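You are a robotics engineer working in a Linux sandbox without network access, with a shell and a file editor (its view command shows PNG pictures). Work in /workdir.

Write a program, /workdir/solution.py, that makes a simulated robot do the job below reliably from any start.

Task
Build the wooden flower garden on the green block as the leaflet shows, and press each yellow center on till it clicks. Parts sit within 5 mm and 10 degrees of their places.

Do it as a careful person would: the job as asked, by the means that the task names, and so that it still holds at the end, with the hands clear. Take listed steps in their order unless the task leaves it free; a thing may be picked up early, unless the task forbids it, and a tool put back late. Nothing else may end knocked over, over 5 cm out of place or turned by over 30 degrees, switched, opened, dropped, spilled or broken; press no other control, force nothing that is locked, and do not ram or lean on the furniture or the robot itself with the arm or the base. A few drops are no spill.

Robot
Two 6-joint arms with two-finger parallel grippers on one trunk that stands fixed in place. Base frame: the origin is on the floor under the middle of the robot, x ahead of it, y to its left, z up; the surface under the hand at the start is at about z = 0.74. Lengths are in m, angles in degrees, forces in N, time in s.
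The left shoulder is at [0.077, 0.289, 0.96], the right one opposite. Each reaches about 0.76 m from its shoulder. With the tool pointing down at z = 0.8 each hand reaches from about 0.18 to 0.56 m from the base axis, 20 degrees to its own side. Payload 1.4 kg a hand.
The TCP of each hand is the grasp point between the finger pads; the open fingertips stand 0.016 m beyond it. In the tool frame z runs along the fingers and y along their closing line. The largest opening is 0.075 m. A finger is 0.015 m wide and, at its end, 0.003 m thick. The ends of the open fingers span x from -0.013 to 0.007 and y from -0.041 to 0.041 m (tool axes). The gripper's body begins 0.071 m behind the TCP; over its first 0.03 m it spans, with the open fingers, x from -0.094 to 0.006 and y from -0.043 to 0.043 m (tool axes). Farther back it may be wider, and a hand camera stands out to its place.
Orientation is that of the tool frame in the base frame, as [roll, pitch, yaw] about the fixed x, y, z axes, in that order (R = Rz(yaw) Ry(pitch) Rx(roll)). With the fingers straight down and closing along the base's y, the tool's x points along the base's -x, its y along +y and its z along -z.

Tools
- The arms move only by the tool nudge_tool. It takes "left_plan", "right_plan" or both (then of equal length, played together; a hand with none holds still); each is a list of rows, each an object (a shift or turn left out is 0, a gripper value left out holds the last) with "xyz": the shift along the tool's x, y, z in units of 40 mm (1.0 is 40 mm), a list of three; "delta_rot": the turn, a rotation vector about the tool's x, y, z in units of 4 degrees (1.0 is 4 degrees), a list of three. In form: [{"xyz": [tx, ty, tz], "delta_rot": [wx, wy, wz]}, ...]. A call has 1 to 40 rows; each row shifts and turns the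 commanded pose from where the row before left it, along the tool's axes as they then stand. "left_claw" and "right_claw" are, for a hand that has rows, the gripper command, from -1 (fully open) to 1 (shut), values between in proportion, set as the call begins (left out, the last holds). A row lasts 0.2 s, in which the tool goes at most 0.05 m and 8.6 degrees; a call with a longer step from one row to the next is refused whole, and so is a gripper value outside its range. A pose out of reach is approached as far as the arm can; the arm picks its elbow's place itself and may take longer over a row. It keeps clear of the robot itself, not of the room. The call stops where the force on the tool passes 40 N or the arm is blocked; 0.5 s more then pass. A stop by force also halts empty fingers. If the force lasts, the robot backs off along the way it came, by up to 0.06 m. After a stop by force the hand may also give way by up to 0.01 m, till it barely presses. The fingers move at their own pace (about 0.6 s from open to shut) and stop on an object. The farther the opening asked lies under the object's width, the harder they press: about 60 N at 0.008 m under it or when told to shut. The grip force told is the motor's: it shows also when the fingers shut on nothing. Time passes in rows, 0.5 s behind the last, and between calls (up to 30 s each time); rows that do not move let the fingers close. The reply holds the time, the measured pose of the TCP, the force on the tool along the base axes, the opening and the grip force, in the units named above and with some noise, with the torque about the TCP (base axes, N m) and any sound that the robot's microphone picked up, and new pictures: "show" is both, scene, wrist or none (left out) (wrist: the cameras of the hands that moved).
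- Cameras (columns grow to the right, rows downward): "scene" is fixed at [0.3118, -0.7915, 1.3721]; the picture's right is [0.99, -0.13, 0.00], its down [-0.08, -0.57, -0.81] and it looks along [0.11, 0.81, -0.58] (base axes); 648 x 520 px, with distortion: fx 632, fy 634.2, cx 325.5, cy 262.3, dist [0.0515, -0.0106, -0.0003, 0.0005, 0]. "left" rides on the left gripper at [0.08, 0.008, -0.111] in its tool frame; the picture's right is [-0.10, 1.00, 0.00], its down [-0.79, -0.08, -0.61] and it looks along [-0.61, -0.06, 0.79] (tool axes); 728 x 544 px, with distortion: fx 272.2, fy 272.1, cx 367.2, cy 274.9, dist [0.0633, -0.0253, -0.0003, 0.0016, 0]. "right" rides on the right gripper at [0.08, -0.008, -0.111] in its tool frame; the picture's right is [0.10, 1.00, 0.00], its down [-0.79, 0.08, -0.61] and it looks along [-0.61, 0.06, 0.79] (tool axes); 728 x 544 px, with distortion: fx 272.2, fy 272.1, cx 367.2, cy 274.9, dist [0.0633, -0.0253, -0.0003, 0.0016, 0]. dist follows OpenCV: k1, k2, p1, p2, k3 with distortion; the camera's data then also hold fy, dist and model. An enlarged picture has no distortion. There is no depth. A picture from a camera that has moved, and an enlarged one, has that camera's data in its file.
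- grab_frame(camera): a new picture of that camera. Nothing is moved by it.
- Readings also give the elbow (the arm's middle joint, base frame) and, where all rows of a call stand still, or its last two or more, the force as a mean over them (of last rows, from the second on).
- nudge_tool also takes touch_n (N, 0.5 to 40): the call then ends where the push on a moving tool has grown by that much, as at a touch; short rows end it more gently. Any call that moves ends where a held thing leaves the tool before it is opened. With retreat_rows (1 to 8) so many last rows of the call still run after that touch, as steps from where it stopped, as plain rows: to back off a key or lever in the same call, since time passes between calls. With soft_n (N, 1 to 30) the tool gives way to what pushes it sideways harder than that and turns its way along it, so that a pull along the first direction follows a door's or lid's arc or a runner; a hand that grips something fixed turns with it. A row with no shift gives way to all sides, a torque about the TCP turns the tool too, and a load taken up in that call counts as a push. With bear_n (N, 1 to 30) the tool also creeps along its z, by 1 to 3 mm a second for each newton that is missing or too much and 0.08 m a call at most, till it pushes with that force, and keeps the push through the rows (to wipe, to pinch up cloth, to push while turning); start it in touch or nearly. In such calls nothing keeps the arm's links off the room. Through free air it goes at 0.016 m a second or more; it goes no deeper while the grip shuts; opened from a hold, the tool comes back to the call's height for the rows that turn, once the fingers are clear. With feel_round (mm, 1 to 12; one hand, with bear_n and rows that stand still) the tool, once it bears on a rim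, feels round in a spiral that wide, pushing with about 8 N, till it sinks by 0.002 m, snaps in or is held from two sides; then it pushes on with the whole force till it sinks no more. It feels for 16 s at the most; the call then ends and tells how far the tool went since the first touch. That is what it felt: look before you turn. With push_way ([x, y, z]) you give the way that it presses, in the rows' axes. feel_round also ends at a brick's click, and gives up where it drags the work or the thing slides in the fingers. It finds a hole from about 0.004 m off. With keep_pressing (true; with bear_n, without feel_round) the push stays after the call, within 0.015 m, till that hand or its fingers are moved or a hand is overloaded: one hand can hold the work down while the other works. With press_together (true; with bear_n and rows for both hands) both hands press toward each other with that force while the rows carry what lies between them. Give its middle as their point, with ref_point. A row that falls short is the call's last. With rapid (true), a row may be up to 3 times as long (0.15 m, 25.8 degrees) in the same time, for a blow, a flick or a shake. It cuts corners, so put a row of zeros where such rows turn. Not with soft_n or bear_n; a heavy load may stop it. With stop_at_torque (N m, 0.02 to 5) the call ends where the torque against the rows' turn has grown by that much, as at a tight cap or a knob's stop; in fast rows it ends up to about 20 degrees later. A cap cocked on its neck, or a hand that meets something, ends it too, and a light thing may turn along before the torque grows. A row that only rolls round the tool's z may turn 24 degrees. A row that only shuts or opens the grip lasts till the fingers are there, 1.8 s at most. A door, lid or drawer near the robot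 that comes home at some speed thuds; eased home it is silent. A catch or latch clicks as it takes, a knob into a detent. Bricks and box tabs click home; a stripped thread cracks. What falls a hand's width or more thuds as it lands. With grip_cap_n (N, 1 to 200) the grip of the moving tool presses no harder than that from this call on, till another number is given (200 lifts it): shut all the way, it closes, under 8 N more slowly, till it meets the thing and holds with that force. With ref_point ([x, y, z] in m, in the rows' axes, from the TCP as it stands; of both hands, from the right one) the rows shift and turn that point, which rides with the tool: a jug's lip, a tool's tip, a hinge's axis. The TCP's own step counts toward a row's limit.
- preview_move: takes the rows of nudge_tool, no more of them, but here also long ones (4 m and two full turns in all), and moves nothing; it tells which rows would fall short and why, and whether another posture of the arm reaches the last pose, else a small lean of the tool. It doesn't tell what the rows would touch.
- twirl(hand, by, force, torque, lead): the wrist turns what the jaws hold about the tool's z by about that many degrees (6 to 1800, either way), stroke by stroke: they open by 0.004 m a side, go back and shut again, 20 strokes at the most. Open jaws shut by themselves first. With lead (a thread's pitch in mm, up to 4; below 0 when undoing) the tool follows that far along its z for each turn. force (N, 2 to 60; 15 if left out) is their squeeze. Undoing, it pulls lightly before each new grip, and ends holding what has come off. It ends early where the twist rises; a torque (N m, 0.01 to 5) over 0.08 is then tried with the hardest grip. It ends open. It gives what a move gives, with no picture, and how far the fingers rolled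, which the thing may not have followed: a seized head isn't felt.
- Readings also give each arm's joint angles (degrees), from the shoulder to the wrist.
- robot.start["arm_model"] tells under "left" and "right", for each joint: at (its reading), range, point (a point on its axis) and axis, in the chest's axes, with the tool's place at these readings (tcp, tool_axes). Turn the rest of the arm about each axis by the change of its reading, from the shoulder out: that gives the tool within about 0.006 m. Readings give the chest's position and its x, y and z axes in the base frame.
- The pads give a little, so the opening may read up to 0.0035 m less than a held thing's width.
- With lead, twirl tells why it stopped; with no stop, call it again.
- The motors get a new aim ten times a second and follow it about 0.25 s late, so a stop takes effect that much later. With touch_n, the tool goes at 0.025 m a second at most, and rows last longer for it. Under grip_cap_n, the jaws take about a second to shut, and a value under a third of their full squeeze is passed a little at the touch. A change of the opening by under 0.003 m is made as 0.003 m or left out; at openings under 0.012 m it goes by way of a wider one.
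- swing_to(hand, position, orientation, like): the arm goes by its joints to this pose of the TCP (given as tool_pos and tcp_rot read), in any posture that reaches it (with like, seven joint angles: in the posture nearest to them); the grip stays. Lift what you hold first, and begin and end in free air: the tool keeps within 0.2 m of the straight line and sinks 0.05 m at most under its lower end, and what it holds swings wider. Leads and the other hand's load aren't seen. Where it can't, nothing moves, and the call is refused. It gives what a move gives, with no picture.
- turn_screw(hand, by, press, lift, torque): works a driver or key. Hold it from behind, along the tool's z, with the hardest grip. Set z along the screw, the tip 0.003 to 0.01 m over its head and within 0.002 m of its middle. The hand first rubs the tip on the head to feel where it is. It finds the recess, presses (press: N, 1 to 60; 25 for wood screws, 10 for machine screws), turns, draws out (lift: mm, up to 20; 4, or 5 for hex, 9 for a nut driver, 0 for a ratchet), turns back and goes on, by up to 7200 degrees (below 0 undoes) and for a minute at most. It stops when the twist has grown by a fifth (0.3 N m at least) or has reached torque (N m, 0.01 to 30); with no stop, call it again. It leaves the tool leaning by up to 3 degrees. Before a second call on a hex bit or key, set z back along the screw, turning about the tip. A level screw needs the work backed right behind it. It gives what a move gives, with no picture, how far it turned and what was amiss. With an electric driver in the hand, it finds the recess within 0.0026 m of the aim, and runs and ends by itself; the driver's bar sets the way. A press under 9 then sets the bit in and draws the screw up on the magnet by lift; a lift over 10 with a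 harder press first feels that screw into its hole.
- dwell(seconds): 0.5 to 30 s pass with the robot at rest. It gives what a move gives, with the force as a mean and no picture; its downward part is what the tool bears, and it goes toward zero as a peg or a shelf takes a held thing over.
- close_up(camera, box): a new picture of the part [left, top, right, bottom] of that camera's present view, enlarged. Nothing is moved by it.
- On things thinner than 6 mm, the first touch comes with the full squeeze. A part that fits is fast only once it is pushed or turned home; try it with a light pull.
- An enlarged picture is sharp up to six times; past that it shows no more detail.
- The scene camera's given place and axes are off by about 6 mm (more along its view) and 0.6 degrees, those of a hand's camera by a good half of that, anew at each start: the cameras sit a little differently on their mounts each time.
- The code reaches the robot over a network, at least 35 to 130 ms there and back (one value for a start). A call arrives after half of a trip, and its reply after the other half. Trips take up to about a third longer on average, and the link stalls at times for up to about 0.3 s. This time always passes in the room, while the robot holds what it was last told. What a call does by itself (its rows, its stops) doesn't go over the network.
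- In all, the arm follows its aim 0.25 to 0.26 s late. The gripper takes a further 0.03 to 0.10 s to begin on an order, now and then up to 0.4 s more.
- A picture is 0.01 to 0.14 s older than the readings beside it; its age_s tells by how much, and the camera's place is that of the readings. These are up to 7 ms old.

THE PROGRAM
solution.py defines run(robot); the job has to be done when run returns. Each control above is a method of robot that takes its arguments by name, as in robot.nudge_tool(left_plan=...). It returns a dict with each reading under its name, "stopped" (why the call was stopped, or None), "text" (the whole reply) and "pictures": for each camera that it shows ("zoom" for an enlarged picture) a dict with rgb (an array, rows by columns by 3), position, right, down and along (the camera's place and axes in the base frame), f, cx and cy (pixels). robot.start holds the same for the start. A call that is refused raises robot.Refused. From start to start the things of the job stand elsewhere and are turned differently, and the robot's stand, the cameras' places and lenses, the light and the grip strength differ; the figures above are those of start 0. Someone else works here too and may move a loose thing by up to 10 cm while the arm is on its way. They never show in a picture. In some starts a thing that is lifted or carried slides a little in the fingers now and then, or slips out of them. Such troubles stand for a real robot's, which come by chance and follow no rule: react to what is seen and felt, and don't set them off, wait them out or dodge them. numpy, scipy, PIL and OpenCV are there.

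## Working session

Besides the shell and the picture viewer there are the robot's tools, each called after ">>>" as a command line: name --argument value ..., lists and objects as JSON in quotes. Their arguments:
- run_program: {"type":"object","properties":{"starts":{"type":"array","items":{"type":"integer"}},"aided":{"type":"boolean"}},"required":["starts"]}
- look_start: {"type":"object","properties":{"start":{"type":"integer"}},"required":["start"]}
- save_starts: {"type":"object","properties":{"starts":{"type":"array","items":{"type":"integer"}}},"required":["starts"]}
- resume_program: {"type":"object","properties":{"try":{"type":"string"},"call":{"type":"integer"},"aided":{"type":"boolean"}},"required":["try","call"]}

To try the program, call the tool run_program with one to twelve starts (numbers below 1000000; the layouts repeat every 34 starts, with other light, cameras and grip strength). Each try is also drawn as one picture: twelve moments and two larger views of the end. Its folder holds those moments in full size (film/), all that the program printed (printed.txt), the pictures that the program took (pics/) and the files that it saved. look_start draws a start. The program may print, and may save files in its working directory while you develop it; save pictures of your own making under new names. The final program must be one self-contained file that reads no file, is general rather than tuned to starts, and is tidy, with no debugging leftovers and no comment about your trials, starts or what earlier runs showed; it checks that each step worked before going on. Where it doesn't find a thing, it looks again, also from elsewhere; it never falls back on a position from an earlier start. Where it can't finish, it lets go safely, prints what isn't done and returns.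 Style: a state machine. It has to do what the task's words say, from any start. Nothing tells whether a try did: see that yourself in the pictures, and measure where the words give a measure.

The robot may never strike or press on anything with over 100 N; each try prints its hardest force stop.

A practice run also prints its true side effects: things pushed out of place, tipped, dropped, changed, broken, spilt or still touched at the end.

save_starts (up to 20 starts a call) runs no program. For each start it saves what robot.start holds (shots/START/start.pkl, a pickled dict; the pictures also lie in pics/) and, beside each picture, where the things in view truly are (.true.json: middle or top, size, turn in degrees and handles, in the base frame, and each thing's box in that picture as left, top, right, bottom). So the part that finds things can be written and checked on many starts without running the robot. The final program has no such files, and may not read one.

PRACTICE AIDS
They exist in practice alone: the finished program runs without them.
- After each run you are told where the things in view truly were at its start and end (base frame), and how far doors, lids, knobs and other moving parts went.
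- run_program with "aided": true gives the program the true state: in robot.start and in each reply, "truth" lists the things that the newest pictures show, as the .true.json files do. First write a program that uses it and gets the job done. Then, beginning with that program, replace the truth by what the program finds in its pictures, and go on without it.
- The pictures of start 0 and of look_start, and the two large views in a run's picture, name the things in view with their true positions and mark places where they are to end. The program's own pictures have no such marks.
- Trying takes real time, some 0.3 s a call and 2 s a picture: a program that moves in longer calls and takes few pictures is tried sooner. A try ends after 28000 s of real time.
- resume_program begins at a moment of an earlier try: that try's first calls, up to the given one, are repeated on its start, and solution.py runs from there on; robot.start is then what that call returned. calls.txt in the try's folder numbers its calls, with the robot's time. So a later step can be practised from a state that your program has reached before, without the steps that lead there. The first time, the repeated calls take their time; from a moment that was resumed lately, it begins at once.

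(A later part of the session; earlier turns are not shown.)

View /workdir/runs/048_start418/film.png

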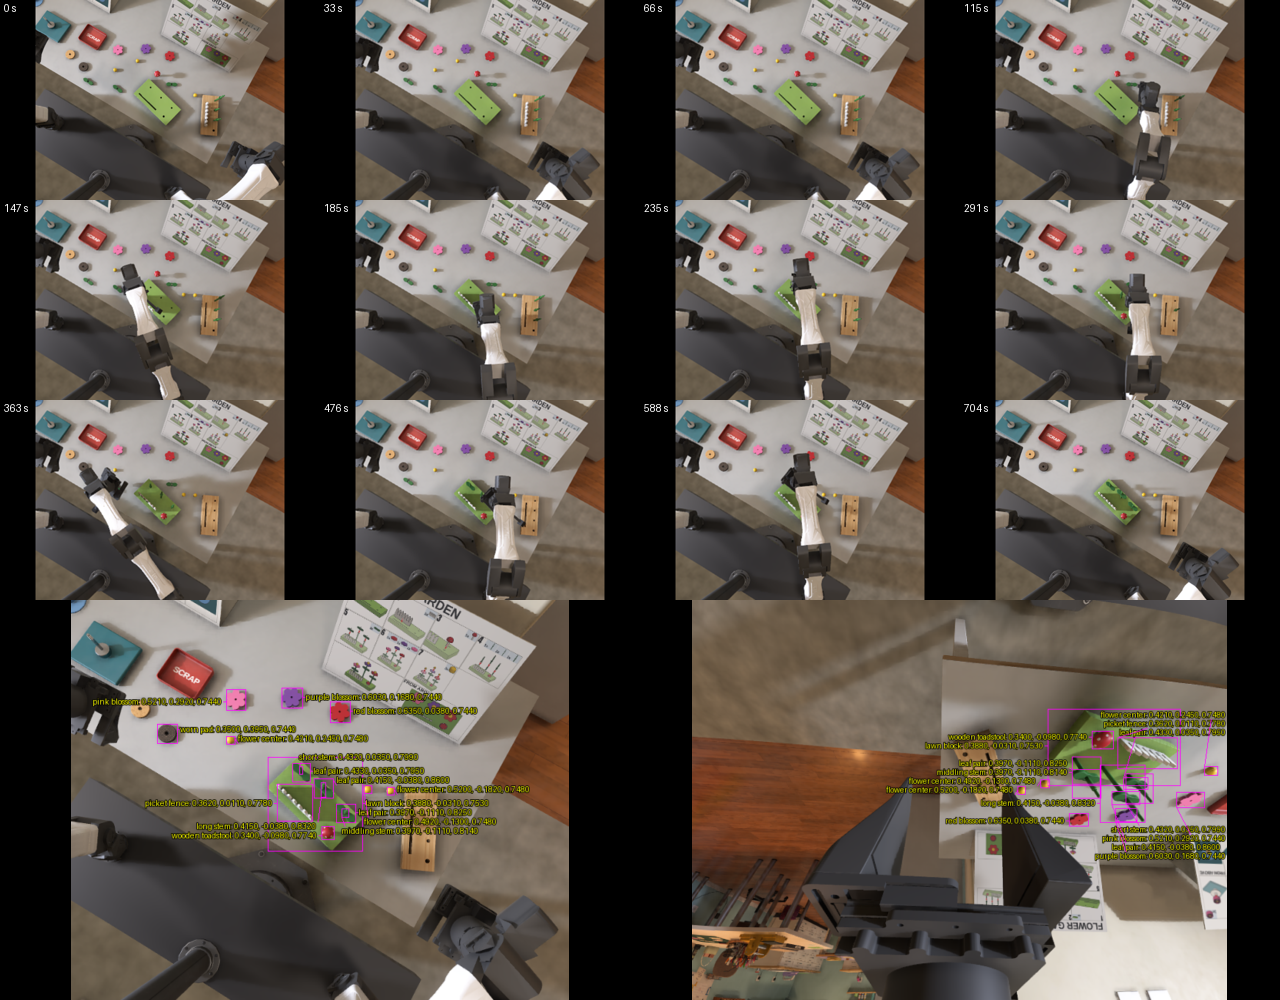

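```bash
cd /workdir && wc -l src/*.py && cat src/j_machine.py
```

```text
   164 src/a_geometry.py
   164 src/b_shapes.py
   255 src/c_vision.py
    59 src/d_belief.py
   141 src/e_arm.py
   147 src/f_things.py
   231 src/g_sight.py
   359 src/h_plan.py
   129 src/i_crew.py
   592 src/j_machine.py
  2241 total

# --------------------------------------------------------------------------
# The state machine
# --------------------------------------------------------------------------

NAMES = ('lawn', 'holder', 'long stem', 'middling stem', 'short stem', 'fence', 'pink blossom', 'purple blossom',
         'red blossom', 'toadstool', 'leaf', 'leaf', 'leaf', 'center', 'center', 'center')

PATIENCE = 30  # setbacks

# After misses at a mouth the aim goes a little off: along the line of sight, where pictures are least sure, and across.
DITHER = np.array([(0, 0), (0, 0), (0.8, 0), (-0.8, 0), (0, 0.7), (0, -0.7), (1.5, 0), (-1.5, 0)]) * MM

# Where to look round from: the hand, its x and y, heading and lean.  The first round is always made.
FIRST_ROUND = (('right', 0.24, -0.14, 0, 10), ('right', 0.24, -0.26, 0, 0), ('right', 0.36, -0.32, 20, 0),
               ('right', 0.36, -0.20, -40, 10), ('right', 0.44, -0.20, 0, 10),
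               ('left', 0.24, -0.02, 0, 10), ('left', 0.36, 0.04, -20, 10), ('left', 0.36, 0.28, -80, 0))
SECOND_ROUND = (('left', 0.36, 0.22, 40, 0), ('left', 0.28, 0.28, -80, 0), ('left', 0.24, 0.04, 0, 0),
                ('right', 0.44, -0.26, 0, 20), ('right', 0.40, -0.26, -60, 30), ('right', 0.32, -0.44, 40, 0))


class Gardener:
    """Each state is a method that does its piece of work, checks it, and returns the next state."""

    def __init__(self, robot):
        belief = Belief()
        self.things = [Thing(belief, name) for name in NAMES]
        self.lawn, self.holder, self.steps = *self.things[:2], leaflet(self.things)
        self.hands = {name: Worker(robot, belief, name, self.things) for name in ('right', 'left')}
        self.hand, self.step, self.haul, self.part = self.hands['right'], self.steps[0], None, None
        self.target = np.eye(4)  # the tool pose that the hand is bound for
        self.origin = np.eye(4)  # where the held part was picked up
        self.turn = 0.0  # which of the part's equal poses it is put on in
        self.aside = np.zeros(3)  # how far off its seat it is aimed
        self.tries = collections.Counter()  # at each gate
        self.sights = self.blind = self.setbacks = 0
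        self.in_the_way, self.inspected, self.trouble = [], False, None

    def run(self, state):
        while state:
            try:
                state = state()
            except Exception as trouble:  # a refused call or a senseless picture is a setback like any other
                self.trouble, self.setbacks = str(trouble), self.setbacks + 1
                state = self.recover if self.setbacks < PATIENCE + 6 else self.report

    # Helpers

    def use(self, hand):
        """Only one hand works at a time; the other waits at its own side."""
        for other in self.hands.values():
            if other is not hand and not other.parked:
                self.hand = other
                other.park()
        self.hand = hand

    def able_hands(self):
        return [hand for hand in self.hands.values() if hand.has_bearings]

    def look_from(self, name, x, y, heading, lean):
        self.use(self.hands[name])
        T = pose([x, y, 0.99], tool_turn(heading * DEG, lean * DEG))
        self.hand.travel(inverse(T, self.hand.side), show='wrist')
        self.hand.view().review()

    def look_at(self, thing, rank):
        """Take the camera to a thing, to the vantage of that rank.  False if there is none."""
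        poses = vantages(self.able_hands(), thing, self.things)
        if poses:
            hand, T = poses[rank % len(poses)]
            self.use(hand)
            hand.travel(hand.reach(T), FULL_OPENING, show='wrist')
        return bool(poses)

    def study(self, thing):
        """Find out from near by whether and how a loose thing lies where it is believed to."""
        if not self.look_at(thing, 2 * self.step.searches - 2):
            return thing.forget()
        view = self.hand.view()
        view.review()
        if thing.found and not self.hand.close_up(view, apply(thing.world(), thing.shape.corners)).find(thing):
            thing.forget()

    def flower(self, step):
        """The done steps whose parts move when this step's part is touched: a stem and all that is on it."""
        root = step.part if step.base is self.lawn else step.base
        return [other for other in self.steps if other.part and root in (other.part, other.base)]

    def unsettle(self, step):
        """Allow for a stem having toppled to another side of its hole, and for what is on it having turned."""
        for other in self.flower(step):
            if other.part is not self.hand.load:
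                other.part.put(other.base, other.seat @ at_mm(yaw=yaw_of(other.part.local)), other.play())

    def glance(self, view, step):
        for other in self.flower(step):
            view.glance(other.part)

    def spun_fit(self, view, step):
        """The fit of a part that may have spun far round on its stem.  None unless enough of it shows."""
        part, yaw = step.part, yaw_of(step.part.local)

        def trial(spin, restarts):
            part.put(step.base, step.seat @ at_mm(yaw=yaw + spin), step.play() + spread([0, 0, 2], 0))
            fit = view.fit(part, restarts)
            sight, coloured = view.filled(part, fit.T) if fit else (0, 0)
            return fit if sight > 0.12 and coloured > 0.6 else None

        spins = np.arange(0, 360 // part.kind.symmetry, 20) * DEG
        return trial(0, 12) or trial(max(spins, key=lambda spin: view.merit(part, trial(spin, 3))), 12)

    def remedy(self, step):
        """The step by whose part an askew part is righted and the turn that this takes, or None for now.

        A leaf under a blossom is out of reach.  So the blossom is turned to match it, and then both ride round
        with the stem when the center is turned.  Under its center, a blossom drags the stem part of the way.
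        """
        flower = self.flower(step)
        if len(flower) < 3 or step is flower[0] or step.force:
            return step, -step.twist
        leaf, blossom, capped = *flower[1:3], len(flower) > 3
        twist = leaf.twist * (leaf.verdict == 'askew' or capped)
        apart = wrap(twist - blossom.twist, 60 * DEG)
        if abs(apart) > 5 * DEG or step is blossom and not twist:
            return blossom, apart * (1 + 0.6 * capped)
        return (flower[3], apart / 2 - twist) if capped else None

    def grasp_pose(self):
        part, grip = self.part, self.haul.grip
        way = room_for(part, self.things).best(self.hand, part, part.handy(), grip)
        self.target = way.T @ grip.T
        return self.target if way.cost < NEVER else None

    def stands(self, T):
        """Whether T is the held part's place in the holder, where alone a stem or the fence stands upright."""
        return self.part.name in HOLDER_PLACES and tilt_of(T) < 25 * DEG

    def vacant(self, T):
        return self.stands(T) or room_for(self.part, self.things).gap(self.part.shape, T) > 0

    def goal(self):
        return self.step.goal() if self.haul.spot is None else self.haul.spot

    def tool_at(self, up):
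        """Where the tool has to be for the held part to be so far above its goal."""
        way = self.goal()[:3, 2] if self.haul.spot is None else UP
        return shifted(self.goal() @ pose(self.aside, rot_z(self.turn)), up * way) @ inv(self.part.local)

    def offset(self):
        """Where the held part's foot is from the seat that it is aimed at, along the seat's axes."""
        return apply(inv(self.goal()), self.part.world()[:3, 3]) - self.aside

    def meeting(self, view):
        """A close-up of the held part's foot and the mouth that it goes to.  Each failed look makes it more lenient."""
        foot = self.part.shape.points[self.part.shape.points[:, 2] < 0.02]
        mouth = box((-9, 9), (-9, 9), (-20 * (self.step.base is not self.lawn), 0)) * MM + self.step.depth * UP
        close = self.hand.close_up(view, np.vstack([apply(self.part.world(), foot), apply(self.goal(), mouth)]))
        close.lenience = np.clip(0.05 * (self.blind - 2), 0, 0.2)
        return close

    def seen_below(self, height):
        """Whether the held part is seen to be down.  A miss may lever it round in the fingers and let the hand sink."""
        hand, part = self.hand, self.part
        close = hand.close_up(hand.view(), apply(part.world(), part.shape.corners))
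        if hand.see_load(close):
            return self.offset()[2] < height and norm(self.offset()[:2]) < 7 * MM
        sight, coloured = close.filled(part)
        return sight < 0.2 or coloured > 0.75 - 0.03 * self.blind

    def hover(self, gate, tolerances):
        """Come down to just over a gate, again and again until lined up.  False if something is in the way."""
        inner = gate < self.step.depth
        for allowed in np.array(tolerances) * MM + 0.3 * MM * inner:
            offset = self.offset()
            if norm(offset[:2]) < allowed and gate + 0.8 * MM < offset[2] < gate + 6.5 * MM:
                break
            self.hand.settle(self.tool_at(gate + 3.2 * MM), self.tool_at(gate + (10 if inner else 13) * MM))
            if self.offset()[2] > gate + 10 * MM:
                return False
        return True

    def sink(self, height, slack=3.2 * MM):
        """Lower the held part to a height above its seat.  False if it does not get there."""
        self.hand.glide(self.tool_at(height), 0.004)
        return self.offset()[2] < max(height + slack, 6 * MM)

    def get_through(self, gate, tries):
        """Line up over a gate and sink through it, with a new aim after each miss."""
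        heading = yaw_of(inv(self.goal()) @ self.hand.world())
        for _ in range(tries):
            self.aside = rot_z(heading)[:, :2] @ DITHER[self.tries[gate] % len(DITHER)]
            self.tries[gate] += 1
            if (self.hover(gate, (0.55, 0.55, 0.65, 0.8, 1.0, 1.3))
                    and (not self.step.gentle or self.sink(gate - 2.7 * MM, 1.9 * MM)) and self.sink(gate - 5.5 * MM)):
                return True
        return False

    def take_up(self, haul):
        self.haul, self.part, self.aside = haul, haul.part, np.zeros(3)
        self.sights = self.blind = 0
        self.tries.clear()
        return self.approach

    # States

    def survey(self):
        for vantage in FIRST_ROUND + SECOND_ROUND:
            if vantage in FIRST_ROUND or not all(thing.found for thing in self.things):
                self.look_from(*vantage)
        self.in_the_way = [thing for thing in self.things if thing.name in {step.name for step in self.steps[5:]}]
        return self.choose

    def prepare(self):
        """Move a part while it can still be reached, if the flowers would hem it in."""
        part = self.in_the_way.pop()
        haul = part.found and self.lawn.found and plan_ahead(self.steps, part, self.able_hands(), self.things)
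        return self.take_up(haul) if haul else self.choose

    def choose(self):
        """See to the parts that are on, then take up the next step with the part and grip that suit it best."""
        unseen = [step for step in self.steps if step.part and not step.verdict and step.looks < 4]
        askew = [step for step in self.steps if step.verdict == 'askew' and step.fixes < 7 and self.remedy(step)]
        undone = [step for step in self.steps if not step.part][:1]
        if self.setbacks >= PATIENCE:
            return self.finish
        if self.in_the_way:
            return self.prepare
        if unseen:
            self.step = max(unseen[::-1], key=lambda step: step.name == 'leaf')  # where a leaf shows, its flower does
            return self.inspect
        if askew:
            askew[0].fixes += 1
            self.step, spin = self.remedy(askew[0])
            self.step.part.spin = np.clip(spin, -50 * DEG, 50 * DEG)
            haul = plan_straightening(self.step.part, self.able_hands(), self.things)
            return self.take_up(haul) if haul.cost < NEVER else self.choose
        if not undone and not self.inspected:
            self.inspected = True
            for step in self.steps:
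                step.verdict, step.looks = None, 0
            return self.choose
        if not undone or undone[0].hauls >= 16 or undone[0].searches >= 6:
            return self.finish
        self.step = step = undone[0]
        step.hauls += 1
        hauls = [plan(step, thing, self.able_hands(), self.things) for thing in self.things
                 if thing.name == step.name and thing.found and not thing.placed]
        return self.take_up(min(hauls, key=COST)) if hauls and min(hauls, key=COST).cost < NEVER else self.search

    def search(self):
        """Look afresh at the step's parts, and everywhere for the missing.  They may have fallen over."""
        self.step.searches += 1
        sought = [thing for thing in self.things if thing.name == self.step.name and not thing.placed]
        for thing in sought:
            if thing.found:
                self.study(thing)
            elif self.step.searches > 1:
                thing.lose()
            elif thing.last_seen is not None:
                thing.lay(thing.last_seen)
                self.study(thing)
        for vantage in FIRST_ROUND + SECOND_ROUND:
            if not all(thing.certain for thing in sought):
                self.look_from(*vantage)
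        return self.choose

    def approach(self):
        """Hover over the part, or else where it shows well, and see exactly where it is now."""
        self.use(self.haul.hand)
        hand, part, T = self.hand, self.part, self.grasp_pose()
        if T is None:
            return self.choose
        T = shifted(T, HOVER * UP)
        if in_view(hand, T, part) < 0.5 and not part.placed:
            T = next((other for _, other in vantages([hand], part, self.things) if in_view(hand, other, part) > 0.7), T)
        hand.travel(hand.reach(T), self.haul.grip.wide, show='wrist')
        before, view = part.world(), hand.view()
        part.stir()
        view.review()
        if not part.found or norm(part.world()[:3, 3] - before[:3, 3]) > 0.02:
            return self.choose
        part.stir()
        if part.placed:
            self.unsettle(self.step)
            self.glance(view, self.step)
        close = hand.close_up(view, apply(part.world(), part.shape.corners))
        if not (close.find(part) if part.fallen or not part.upright else close.observe(part, 12) or part.placed):
            part.forget()
            raise Setback(f'the {part.name} cannot be made out')
        return self.grip

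    def grip(self):
        """Come down, see that the part still lies between the fingers, and shut them."""
        hand, part, grip, T = self.hand, self.part, self.haul.grip, self.grasp_pose()
        if T is None:
< truncated 7 characters >     return self.choose
        if norm((hand.world() - shifted(T, HOVER * UP)) * [1, 1, 1, 10]) > 0.5:
            hand.travel(hand.reach(shifted(T, HOVER * UP)))
        hand.glide(shifted(T, (HOVER - 8 * MM) * UP), free=True)
        for _ in range(3):
            if norm((hand.world() - T)[:2, 3]) > 2 * MM:
                hand.settle(shifted(T, (HOVER - 8 * MM) * UP), shifted(T, HOVER * UP))
        hand.glide(T, 0.007)
        miss = (hand.world() - T)[:3, 3]
        if miss[2] > 1.5 * MM or norm(miss) > 3 * MM:
            hand.glide(shifted(T, -0.6 * miss), 0.004)
        view = hand.view()
        sight, coloured = view.filled(part)
        if not (view.observe(part, 3) or view.fit(part, least=0.35) or coloured > 0.5 or sight < 0.2 or part.placed):
            part.forget()
            raise Setback(f'the {part.name} is no longer there')
        T = nearest_equal(part, part.handy(), T @ inv(grip.T)) @ grip.T
        hand.fingers(0)
        if not -4.5 * MM < hand.opening - grip.width < 3 * MM:
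            raise Setback(f'the fingers missed the {part.name}')
        miss = pose_twist(inv(hand.world()) @ T) * [1, 0, 1, 0, 1, 0]  # the pads square up the rest
        self.origin = part.handy()
        part.put(hand, twist_pose(miss) @ inv(grip.T), np.zeros((6, 6)))
        hand.load, packed, part.packed, part.fallen = part, part.packed, False, False
        hand.loosen(0.5)
        if part.placed:
            return self.straighten
        if packed:  # it would jam in the holder unless it stands upright
            foot = apply(part.world(), HOLE_DEPTH / 2 * MM * UP) - (HOLE_DEPTH / 2 - 2) * MM * UP
            hand.glide(pose(foot, rot_z(yaw_of(part.world()))) @ inv(part.local), 0.004)
            hand.lift(HOLE_DEPTH * MM, stride=0.006)
            self.holder.stir(3, 3)
        hand.lift(HOVER - packed * HOLE_DEPTH * MM)
        return self.carry

    def carry(self):
        """Bring the part to where the camera sees both it and what it goes onto."""
        hand, part, step, grip, spot = self.hand, self.part, self.step, self.haul.grip, self.haul.spot
        if spot is None:
            goal = step.goal()
            way = room_for(part, self.things, onto=step.base).best(hand, part, goal, grip, step)
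        else:
            goal, way = spot, room_for(part, self.things).best(hand, part, spot, grip)
        self.target, self.turn = way.T @ grip.T, yaw_of(inv(goal) @ way.T)
        poses = sight_poses(hand, step, self.tool_at(step.depth)) if spot is None else [self.tool_at(0.03)]
        self.sights += 1
        if way.cost >= NEVER or not poses or self.sights > 10:
            return self.put_away if spot is None else self.let_go
        hand.travel(hand.reach(poses[self.blind % min(len(poses), 6)]), show='wrist')
        return self.sight if spot is None else self.set_down

    def sight(self):
        """Measure the held part and what it goes onto in the same pictures."""
        hand, part, step = self.hand, self.part, self.step
        view, expected = hand.view(), step.goal()
        self.unsettle(step)
        if not view.take_bearings(self.lawn):
            raise Setback('the lawn is not in sight')
        if norm(step.goal()[:3, 3] - expected[:3, 3]) > 0.02:
            return self.carry
        if self.blind:
            hand.see_load(view, 1 + min(self.blind, 3))
        self.glance(view, step)
        close = self.meeting(view)
        held = hand.see_load(close)
        riders = [other.part for other in self.flower(step) if 'blossom' in other.name]
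        riders = [close.observe(rider, 6) for rider in riders]
        base = close.observe(step.base, 15)
        if not held or 'stem' in part.name and self.blind < 3 and not held.confirms(np.zeros(3), 4.2 * MM):
            self.blind += 1
            return self.carry
        tip = (step.seat[2, 3] + step.depth) * UP
        if step.base is not self.lawn and not any(riders) and not (base and base.confirms(tip, 2.9 * MM)):
            self.blind += 1
            return self.carry
        for thing in [part] + [other.part for other in self.flower(step)]:
            view.observe(thing, 3)
        tips = apply(inv(part.local), finger_shape(round(hand.opening / MM), False).corners)
        slid = tips[:, 2].min() < -1.0 * MM and step.force or tilt_of(self.haul.grip.T @ part.local) > 20 * DEG
        return self.put_away if slid else self.line_up

    def line_up(self):
        """Hold the part just over the mouth, and make sure of it in a last look."""
        hand, part, step = self.hand, self.part, self.step
        self.hover(step.depth, (1.0, 1.5))
        view = hand.view()
        hand.loosen(0.15)
        if not view.accept(self.lawn, view.fit(self.lawn, 2, least=0.5)) and view.filled(self.lawn)[0] > 0.4:
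            return self.back_out
        close = self.meeting(view)
        if not close.accept(part, close.fit(part, 3, least=part.kind.support - 0.1)):
            return self.back_out
        close.observe(step.base, 3)
        for other in self.flower(step):
            (close if 'blossom' in other.name else view).observe(other.part, 2)
        return self.enter

    def enter(self):
        """Lower the part bit by bit, and feel from how far it sinks whether it goes on."""
        step, last = self.step, 3 * MM if self.step.force else -0.7 * MM
        self.hand.clicks = 0
        for gate, tries in step.gates:
            over = gate == step.depth or self.seen_below(step.depth - 1.3 * MM) and self.sink(gate + 3.2 * MM)
            if not (over and self.get_through(gate, tries)):
                return self.back_out
        heights = gate - np.array([11.5, 21, 31]) * MM
        if not all(self.sink(height) for height in [*heights[heights > last + 2 * MM], last]):
            return self.back_out
        return self.press if step.force else self.release if self.seen_below(7 * MM) else self.back_out

    def back_out(self):
        """Lift the part clear, to measure everything afresh from another side."""
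        self.hand.glide(self.tool_at(self.step.depth + 14 * MM), 0.01)
        self.hand.loosen(0.4)
        self.blind, self.aside = self.blind + 1, np.zeros(3)
        return self.carry

    def press(self):
        """Press a center on along its stem, harder and harder, until it clicks."""
        hand, along = self.hand, -self.step.goal()[:3, 2]
        force = 0
        while force < 37 and not hand.clicks:
            force += 3
            if not hand.bear(self.tool_at(self.offset()[2] - 0.6 * MM), force * along):
                break
            self.aside = self.aside - 0.6 * (self.offset() + self.aside) * [1, 1, 0]  # against drifting sideways
        for force in np.linspace(force * (not hand.adrift), 0, 4)[1:]:
            self.aside = self.aside * 0.4 * (not hand.adrift)
            hand.bear(self.tool_at(self.offset()[2] + 1.2 * MM), force * along)
        return self.plumb if hand.clicks else self.back_out

    def straighten(self):
        """Turn a part that is on about its stem, and put it down on its seat."""
        hand, part, step = self.hand, self.part, self.step
        hand.see_load(hand.view())
        free = step is self.flower(step)[-1] and not step.force  # then it is lifted, to leave its stem at rest
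        yaw, height, arc = yaw_of(inv(step.goal()) @ part.world()), self.offset()[2] + 1.5 * MM * free, []
        for self.turn in np.linspace(yaw, yaw + part.spin, 6):
            arc.append(hand.reach(self.tool_at(height)))
        hand.move(arc, 0.006, free=False)
        hand.glide(self.tool_at(-0.3 * MM), 0.004)
        return self.plumb

    def plumb(self):
        """Bring the part straight over its stem's hole, for a flower that is let go at a lean stays so."""
        hand, part = self.hand, self.part
        part.placed, self.aside = True, np.zeros(3)
        view = hand.view()
        view.accept(self.lawn, view.fit(self.lawn, 2, least=0.5))
        hand.see_load(hand.close_up(view, apply(part.world(), part.shape.corners)))
        self.unsettle(self.step)
        height = self.offset()[2]
        for allowed in np.array([1.0, 1.2, 1.5, 2.0]) * MM:
            if norm(self.offset()[:2]) > allowed:
                hand.glide(self.tool_at(height), 0.004)
        return self.release

    def release(self):
        """Open the fingers and rise.  The flower, and in the end the whole garden, is to be checked anew."""
        hand, part, step = self.hand, self.part, self.step
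        hand.fingers(self.haul.grip.slack)
        part.put(step.base, step.seat, step.play())
        hand.load, hand.burden, part.placed, step.part, self.inspected = None, np.zeros(6), True, part, False
        for other in self.flower(step):
            other.verdict, other.looks, other.doubts = None, 0, 0
        hand.lift(max(step.depth + 0.015, HOVER), show='wrist')
        return self.check

    def inspect(self):
        """Go and look at a part that is on, from a new side each time."""
        self.step.looks += 1
        return self.check if self.look_at(self.step.part, 2 * self.step.looks - 2) else self.choose

    def check(self):
        """Judge how the step's part sits and all else that shares its stem, and whether a finished flower leans."""
        hand, steps = self.hand, self.flower(self.step)
        view = hand.view()
        self.unsettle(self.step)
        if not view.take_bearings(self.lawn):
            return self.choose
        self.glance(view, self.step)
        parts = [apply(step.part.world(), step.part.shape.corners) for step in steps[len(steps) > 1:]]
        close = hand.close_up(view, np.vstack(parts))
        view.observe(steps[0].part, 6)
        for step in steps[::-1]:
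            part = step.part
            part.doubt(spread([0, 0, 2], 0))
            spins = step.base is not self.lawn and part.kind.symmetry < ROUND
            if close.accept(part, self.spun_fit(close, step) if spins else close.fit(part, 12)):
                error = inv(step.seat) @ part.local
                step.twist = wrap(yaw_of(error), 2 * np.pi / part.kind.symmetry) * spins
                high = error[2, 3] > 3.5 * MM and not step.force  # a center has clicked
                step.verdict, step.doubts = 'askew' if abs(step.twist) > 6 * DEG or high else 'good', 0
            elif len(steps) > 1 and step is steps[0]:
                step.verdict = steps[1].verdict and 'good'
            else:
                sight, coloured = view.filled(part)
                step.doubts += sight > 0.5 and coloured < 0.25
                if step.doubts >= 2:
                    step.part, step.verdict = None, None
                    part.lose()
        top = steps[-1]
        if top.force and top.verdict:
            lean = inv(self.lawn.world() @ steps[0].seat) @ top.part.world()
            top.verdict = 'askew' if norm(lean[:2, 3]) > 3 * MM else 'good'
        return self.choose

    def put_away(self):
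        """Give up on this grip, and choose a place for the part: where it came from, or else a free spot."""
        hand, part, space = self.hand, self.part, room_for(self.part, self.things)
        hand.mishaps.append(self.target)
        places = [T for rest in part.kind.rests + part.kind.tumbles for T in spots(part, self.things, rest)]
        options = (space.best(hand, part, T, self.haul.grip) for T in [self.origin] + places)
        way = next((way for way in options if way.cost < 12 and self.vacant(way.T)), None)
        self.haul = self.haul._replace(spot=way.T if way else self.origin)
        self.sights, self.aside, self.setbacks = 0, np.zeros(3), self.setbacks + 1
        return self.carry if way else self.let_go

    def set_down(self):
        """Put the part on its spot, or feel it back into the holder."""
        hand, part, spot = self.hand, self.part, self.haul.spot
        view = hand.view()
        view.review()
        if not self.vacant(spot):
            return self.put_away
        hand.see_load(hand.close_up(view, apply(part.world(), part.shape.corners)))
        if self.stands(spot):
            seat = nearest_equal(part, self.holder.world() @ at_mm(*HOLDER_PLACES[part.name], -HOLE_DEPTH), spot)
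            self.haul = self.haul._replace(spot=seat)
            if norm(seat[:3, 3] - spot[:3, 3]) > 0.01:
                return self.carry
            if not self.get_through(HOLE_DEPTH * MM, 4):
                raise Setback(f'the {part.name} does not go back into the holder')
        else:
            hand.settle(self.tool_at(0.021), self.tool_at(0.03))
        hand.glide(self.tool_at(-1.5 * MM), 0.006)
        hand.fingers(self.haul.grip.wide)
        hand.load, part.fallen = None, bool(part.kind.tumbles) and tilt_of(spot) > 15 * DEG
        part.lay(settled(spot), 3, 5)
        if self.stands(spot):
            part.eyes, part.packed = [], True
        hand.lift(HOVER)
        return self.choose

    def let_go(self):
        """With nowhere to put the part, lower it onto whatever is below and open the fingers."""
        hand, part = self.hand, self.hand.load
        drop = part.cloud()[:, 2].min() - TABLE
        hand.send([shifted(hand.aim, -down * UP) for down in np.arange(0.005, drop + 0.006, 0.005)], touch_n=8)
        hand.fingers(self.haul.grip.wide)
        hand.load, part.placed, part.fallen = None, False, True
        part.lay(part.world(), 10, 10)
        hand.withdraw()
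        return self.choose

    def recover(self):
        """Get clear, and go on from what the hand still holds."""
        hand, part = self.hand, self.hand.load
        if part and part.placed:
            return self.release
        if part and not hand.holding:
            hand.load = None
            part.lose()
            part.lay(pose([*part.world()[:2, 3], TABLE]))
        else:
            hand.mishaps.append(self.target)
        if hand.squeeze > 10 and not hand.load:
            hand.fingers(self.haul.grip.wide)
        if hand.world()[2, 3] < 0.98:
            hand.withdraw()
        if hand.load:
            return self.carry if self.setbacks < PATIENCE else self.let_go
        hand.view().review()
        return self.choose

    def finish(self):
        """Take both hands clear of the garden."""
        for hand in self.hands.values():
            self.hand = hand
            hand.park()
        return self.report

    def report(self):
        """Tell what is not done, if anything."""
        faults = {'Not put on': [step for step in self.steps if not step.part],
                  'Askew': [step for step in self.steps if step.part and step.verdict == 'askew'],
                  'Put on but not checked': [step for step in self.steps if step.part and not step.verdict]}
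        for fault, steps in faults.items():
            if steps:
                print(f'{fault}:', ', '.join(step.name for step in steps))
        if any(faults.values()) and self.trouble:
            print('The last setback:', self.trouble)


def run(robot):
    gardener = Gardener(robot)
    gardener.run(gardener.survey)
```

```bash
cd /workdir && cat dev/mont.py && cat dev/trace.py && cat dev/opt.py && rm -f dev/t1.png && python3 dev/mont.py 048_start418 4 418 419 421 422 423 424 425 426 427 428 429 431 432 433 434 435
```

```text
import sys, glob
from PIL import Image, ImageDraw
run=sys.argv[1]; W=int(sys.argv[2]); names=sys.argv[3:]
fs=[glob.glob(f'runs/{run}/pics/{int(n):03d}_*.png')[0] for n in names]
w=1500//W; h=w*3//4
im=Image.new('RGB',(w*W,h*((len(fs)+W-1)//W)))
for k,f in enumerate(fs):
    t=Image.open(f).convert('RGB').resize((w,h)); ImageDraw.Draw(t).text((4,4),f.split('/')[-1],fill=(255,255,0)); im.paste(t,(k%W*w,k//W*h))
im.save('dev/t1.png')
# dev wrapper: traces states, fits and moves; checkpoints for resume
import copy
TN={'fence':'picket fence','lawn':'lawn block','holder':'stem block','toadstool':'wooden toadstool','leaf':'leaf pair','center':'flower center'}
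OUT=open('trace.txt','w'); G=[None]
def say(*a): print(*a,file=OUT,flush=True)
def fm(x,n=1): return '['+' '.join(('%.'+str(n)+'f')%v for v in x)+']'
Spy.__getstate__=lambda s:{'x':0}
Spy.__setstate__=lambda s,d:None
def _ga(s,name):
    if name.startswith('__') or name=='r': raise AttributeError(name)
    def f(**k):
        r=getattr(s.r,name)(**k); s.note(name,k,r); return r
    return f
Spy.__getattr__=_ga
_fit=View.fit
def fit(self,thing,restarts=0,start=None,least=None):
    made=[]; F=globals()['Fit']
    class Rec(F):
        def __init__(s,*a,**k): F.__init__(s,*a,**k); made.append(s)
    globals()['Fit']=Rec
    try: r=_fit(self,thing,restarts,start,least)
    finally: globals()['Fit']=F
    b=r or max(made,key=lambda f:f.count); g=G[0]
    if g and (thing is g.part or thing.placed or thing.name=='lawn'):
        n=max(i for i,e in enumerate(LOG) if e['pics'] and abs(next(iter(e['pics'].values()))['f']-self.picture.f)<.01)
        LOG[n]['extra'].setdefault('fits',[]).append(dict(name=thing.name,ok=r is not None,T=b.T,guess=b.guess,prior=inv(b.trust),start=start,restarts=restarts,screens=[(next((t.name for t in self.things if t.shape is sh),round(self.hand.opening/MM)),T) for sh,T in self.screens(thing) if sh is not HOLES and sh is not TRUNK_PLATE]))
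        say('    #%d %s %s f%d sup %.2f n%d d%s s%s'%(n,'fit' if r else 'FAIL',thing.name,self.picture.f,b.support,b.count,fm(vec(inv(b.guess)@b.T)),fm(sig(b.cov),2)))
    return r
View.fit=fit
_send=Arm.send
def send(self,aims,still=0,**o):
    r=_send(self,aims,still,**o); g=G[0]; t=self.reply['text']
    ex=' '.join(l for l in t.split('\n') if not l.startswith(('left','right','chest','time','stops so')) and 'ictur' not in l)[:200]
    if g and g.now in('line_up','enter','straighten','plumb','release','press','grip','set_down') or not r:
        say('    @%d t%.0f'%(len(LOG)-1,self.reply['time']),'off',fm((g.offset()+g.aside)/MM) if self.load and g.step else fm(self.world()[:3,3]/MM),'F',fm(self.force),'op %.1f sq %.0f'%(self.opening/MM,self.squeeze),'' if r else 'STOP',ex if (not r or 'heard' in t) else '')
    return r
Arm.send=send
def wrap_state(name):
    f=getattr(Gardener,name)
    def g(self):
        self.now=name; G[0]=self
        if name in CHECKPOINTS: pickle.dump(self,open('ck%03d.pkl'%(len(LOG)-1),'wb'))
        say('%s @%d t%.0f'%(name.upper(),len(LOG)-1,self.hand.reply['time']),*(('%s %s lean %.0f x%.0f cost %.1f%s'%(self.part.name,self.haul.hand.name,self.haul.grip.lean/DEG,self.haul.grip.T[0,3]/MM,self.haul.cost,' RELAY'*(self.haul.spot is not None)),) if name=='approach' else (self.trouble,) if name=='recover' else ()))
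        if name=='choose': say('    ',''.join('.?#P'[int(t.found)+int(t.certain)+int(t.placed)] for t in self.things))
        if name=='choose' and sum(s.part is not None for s in self.steps)>=LIMIT: return self.finish
        if name=='enter': say('    =off',fm((self.offset()+self.aside)/MM),'tilt %.1f'%(tilt_of(self.step.goal())/DEG))
        try: r=f(self)
        except Setback: raise
        except Exception:
            import traceback; say('CRASH',traceback.format_exc()); raise
        if name=='check': say('    =chk',' '.join('%s:%s'%(s.name[:3]+s.name[-1],'?' if not s.verdict else ('!'*(s.verdict!='good')+'%.0f/%.0f'%(wrap(yaw_of(s.part.local),2*np.pi/s.part.kind.symmetry)/DEG if s.part.kind.symmetry<ROUND else tilt_of(s.part.local)/DEG,(s.part.local[2,3]-s.seat[2,3])/MM))) for s in self.flower(self.step)))
        if name=='check' and len(self.flower(self.step))==4: f_=self.flower(self.step); say('    =lean',fm((inv(self.lawn.world()@f_[0].seat)@f_[-1].part.world())[:2,3]/MM))
        if name=='plumb': say('    =plumb',fm(self.offset()/MM))
        return r
    g.__name__=name; setattr(Gardener,name,g)
CHECKPOINTS=('choose',); LIMIT=99; RESUME=None; PATCH=lambda g:None
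for _n in [n for n in('survey','choose','search','approach','grip','carry','sight','line_up','enter','back_out','straighten','plumb','press','release','check','set_down','recover','finish','inspect','put_away','let_go') if hasattr(Gardener,n)]: wrap_state(_n)
def run(robot):
    import types; m=types.ModuleType(__name__); m.__dict__.update(globals()); sys.modules[__name__]=m
    R=Spy(robot)
    try:
        if RESUME:
            g=pickle.load(open(RESUME,'rb'))
            for h in g.hands.values(): h.robot=R
            for t in g.things: t.__dict__.setdefault('spin',0.0)
            for st in g.steps: st.__dict__.setdefault('fixes',0); st.__dict__.setdefault('twist',0.); st.gentle=st.base.name!='lawn' and st.name!='leaf'
            g.__dict__.setdefault('tries',collections.Counter())
            [t.__dict__.update(kind=KINDS[t.name],shape=KINDS[t.name].shape,last_seen=x if (x:=t.__dict__.get('last_seen')) is not None and x.shape==(4,4) else None) for t in g.things]; PATCH(g); g.run(g.choose)
        else: g=Gardener(R); g.run(g.survey)
    finally: R.dump()
_sb=Gardener.seen_below
def sb(self,h):
    before=self.offset(); r=_sb(self,h); say('    =seen',self.part.name,bool(r),'limit %.1f'%(h/MM),fm(before/MM),fm(self.offset()/MM),'tilt in hand %.0f'%(tilt_of(self.haul.grip.T@self.part.local)/DEG)); return r
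Gardener.seen_below=sb
LIMIT=99
```

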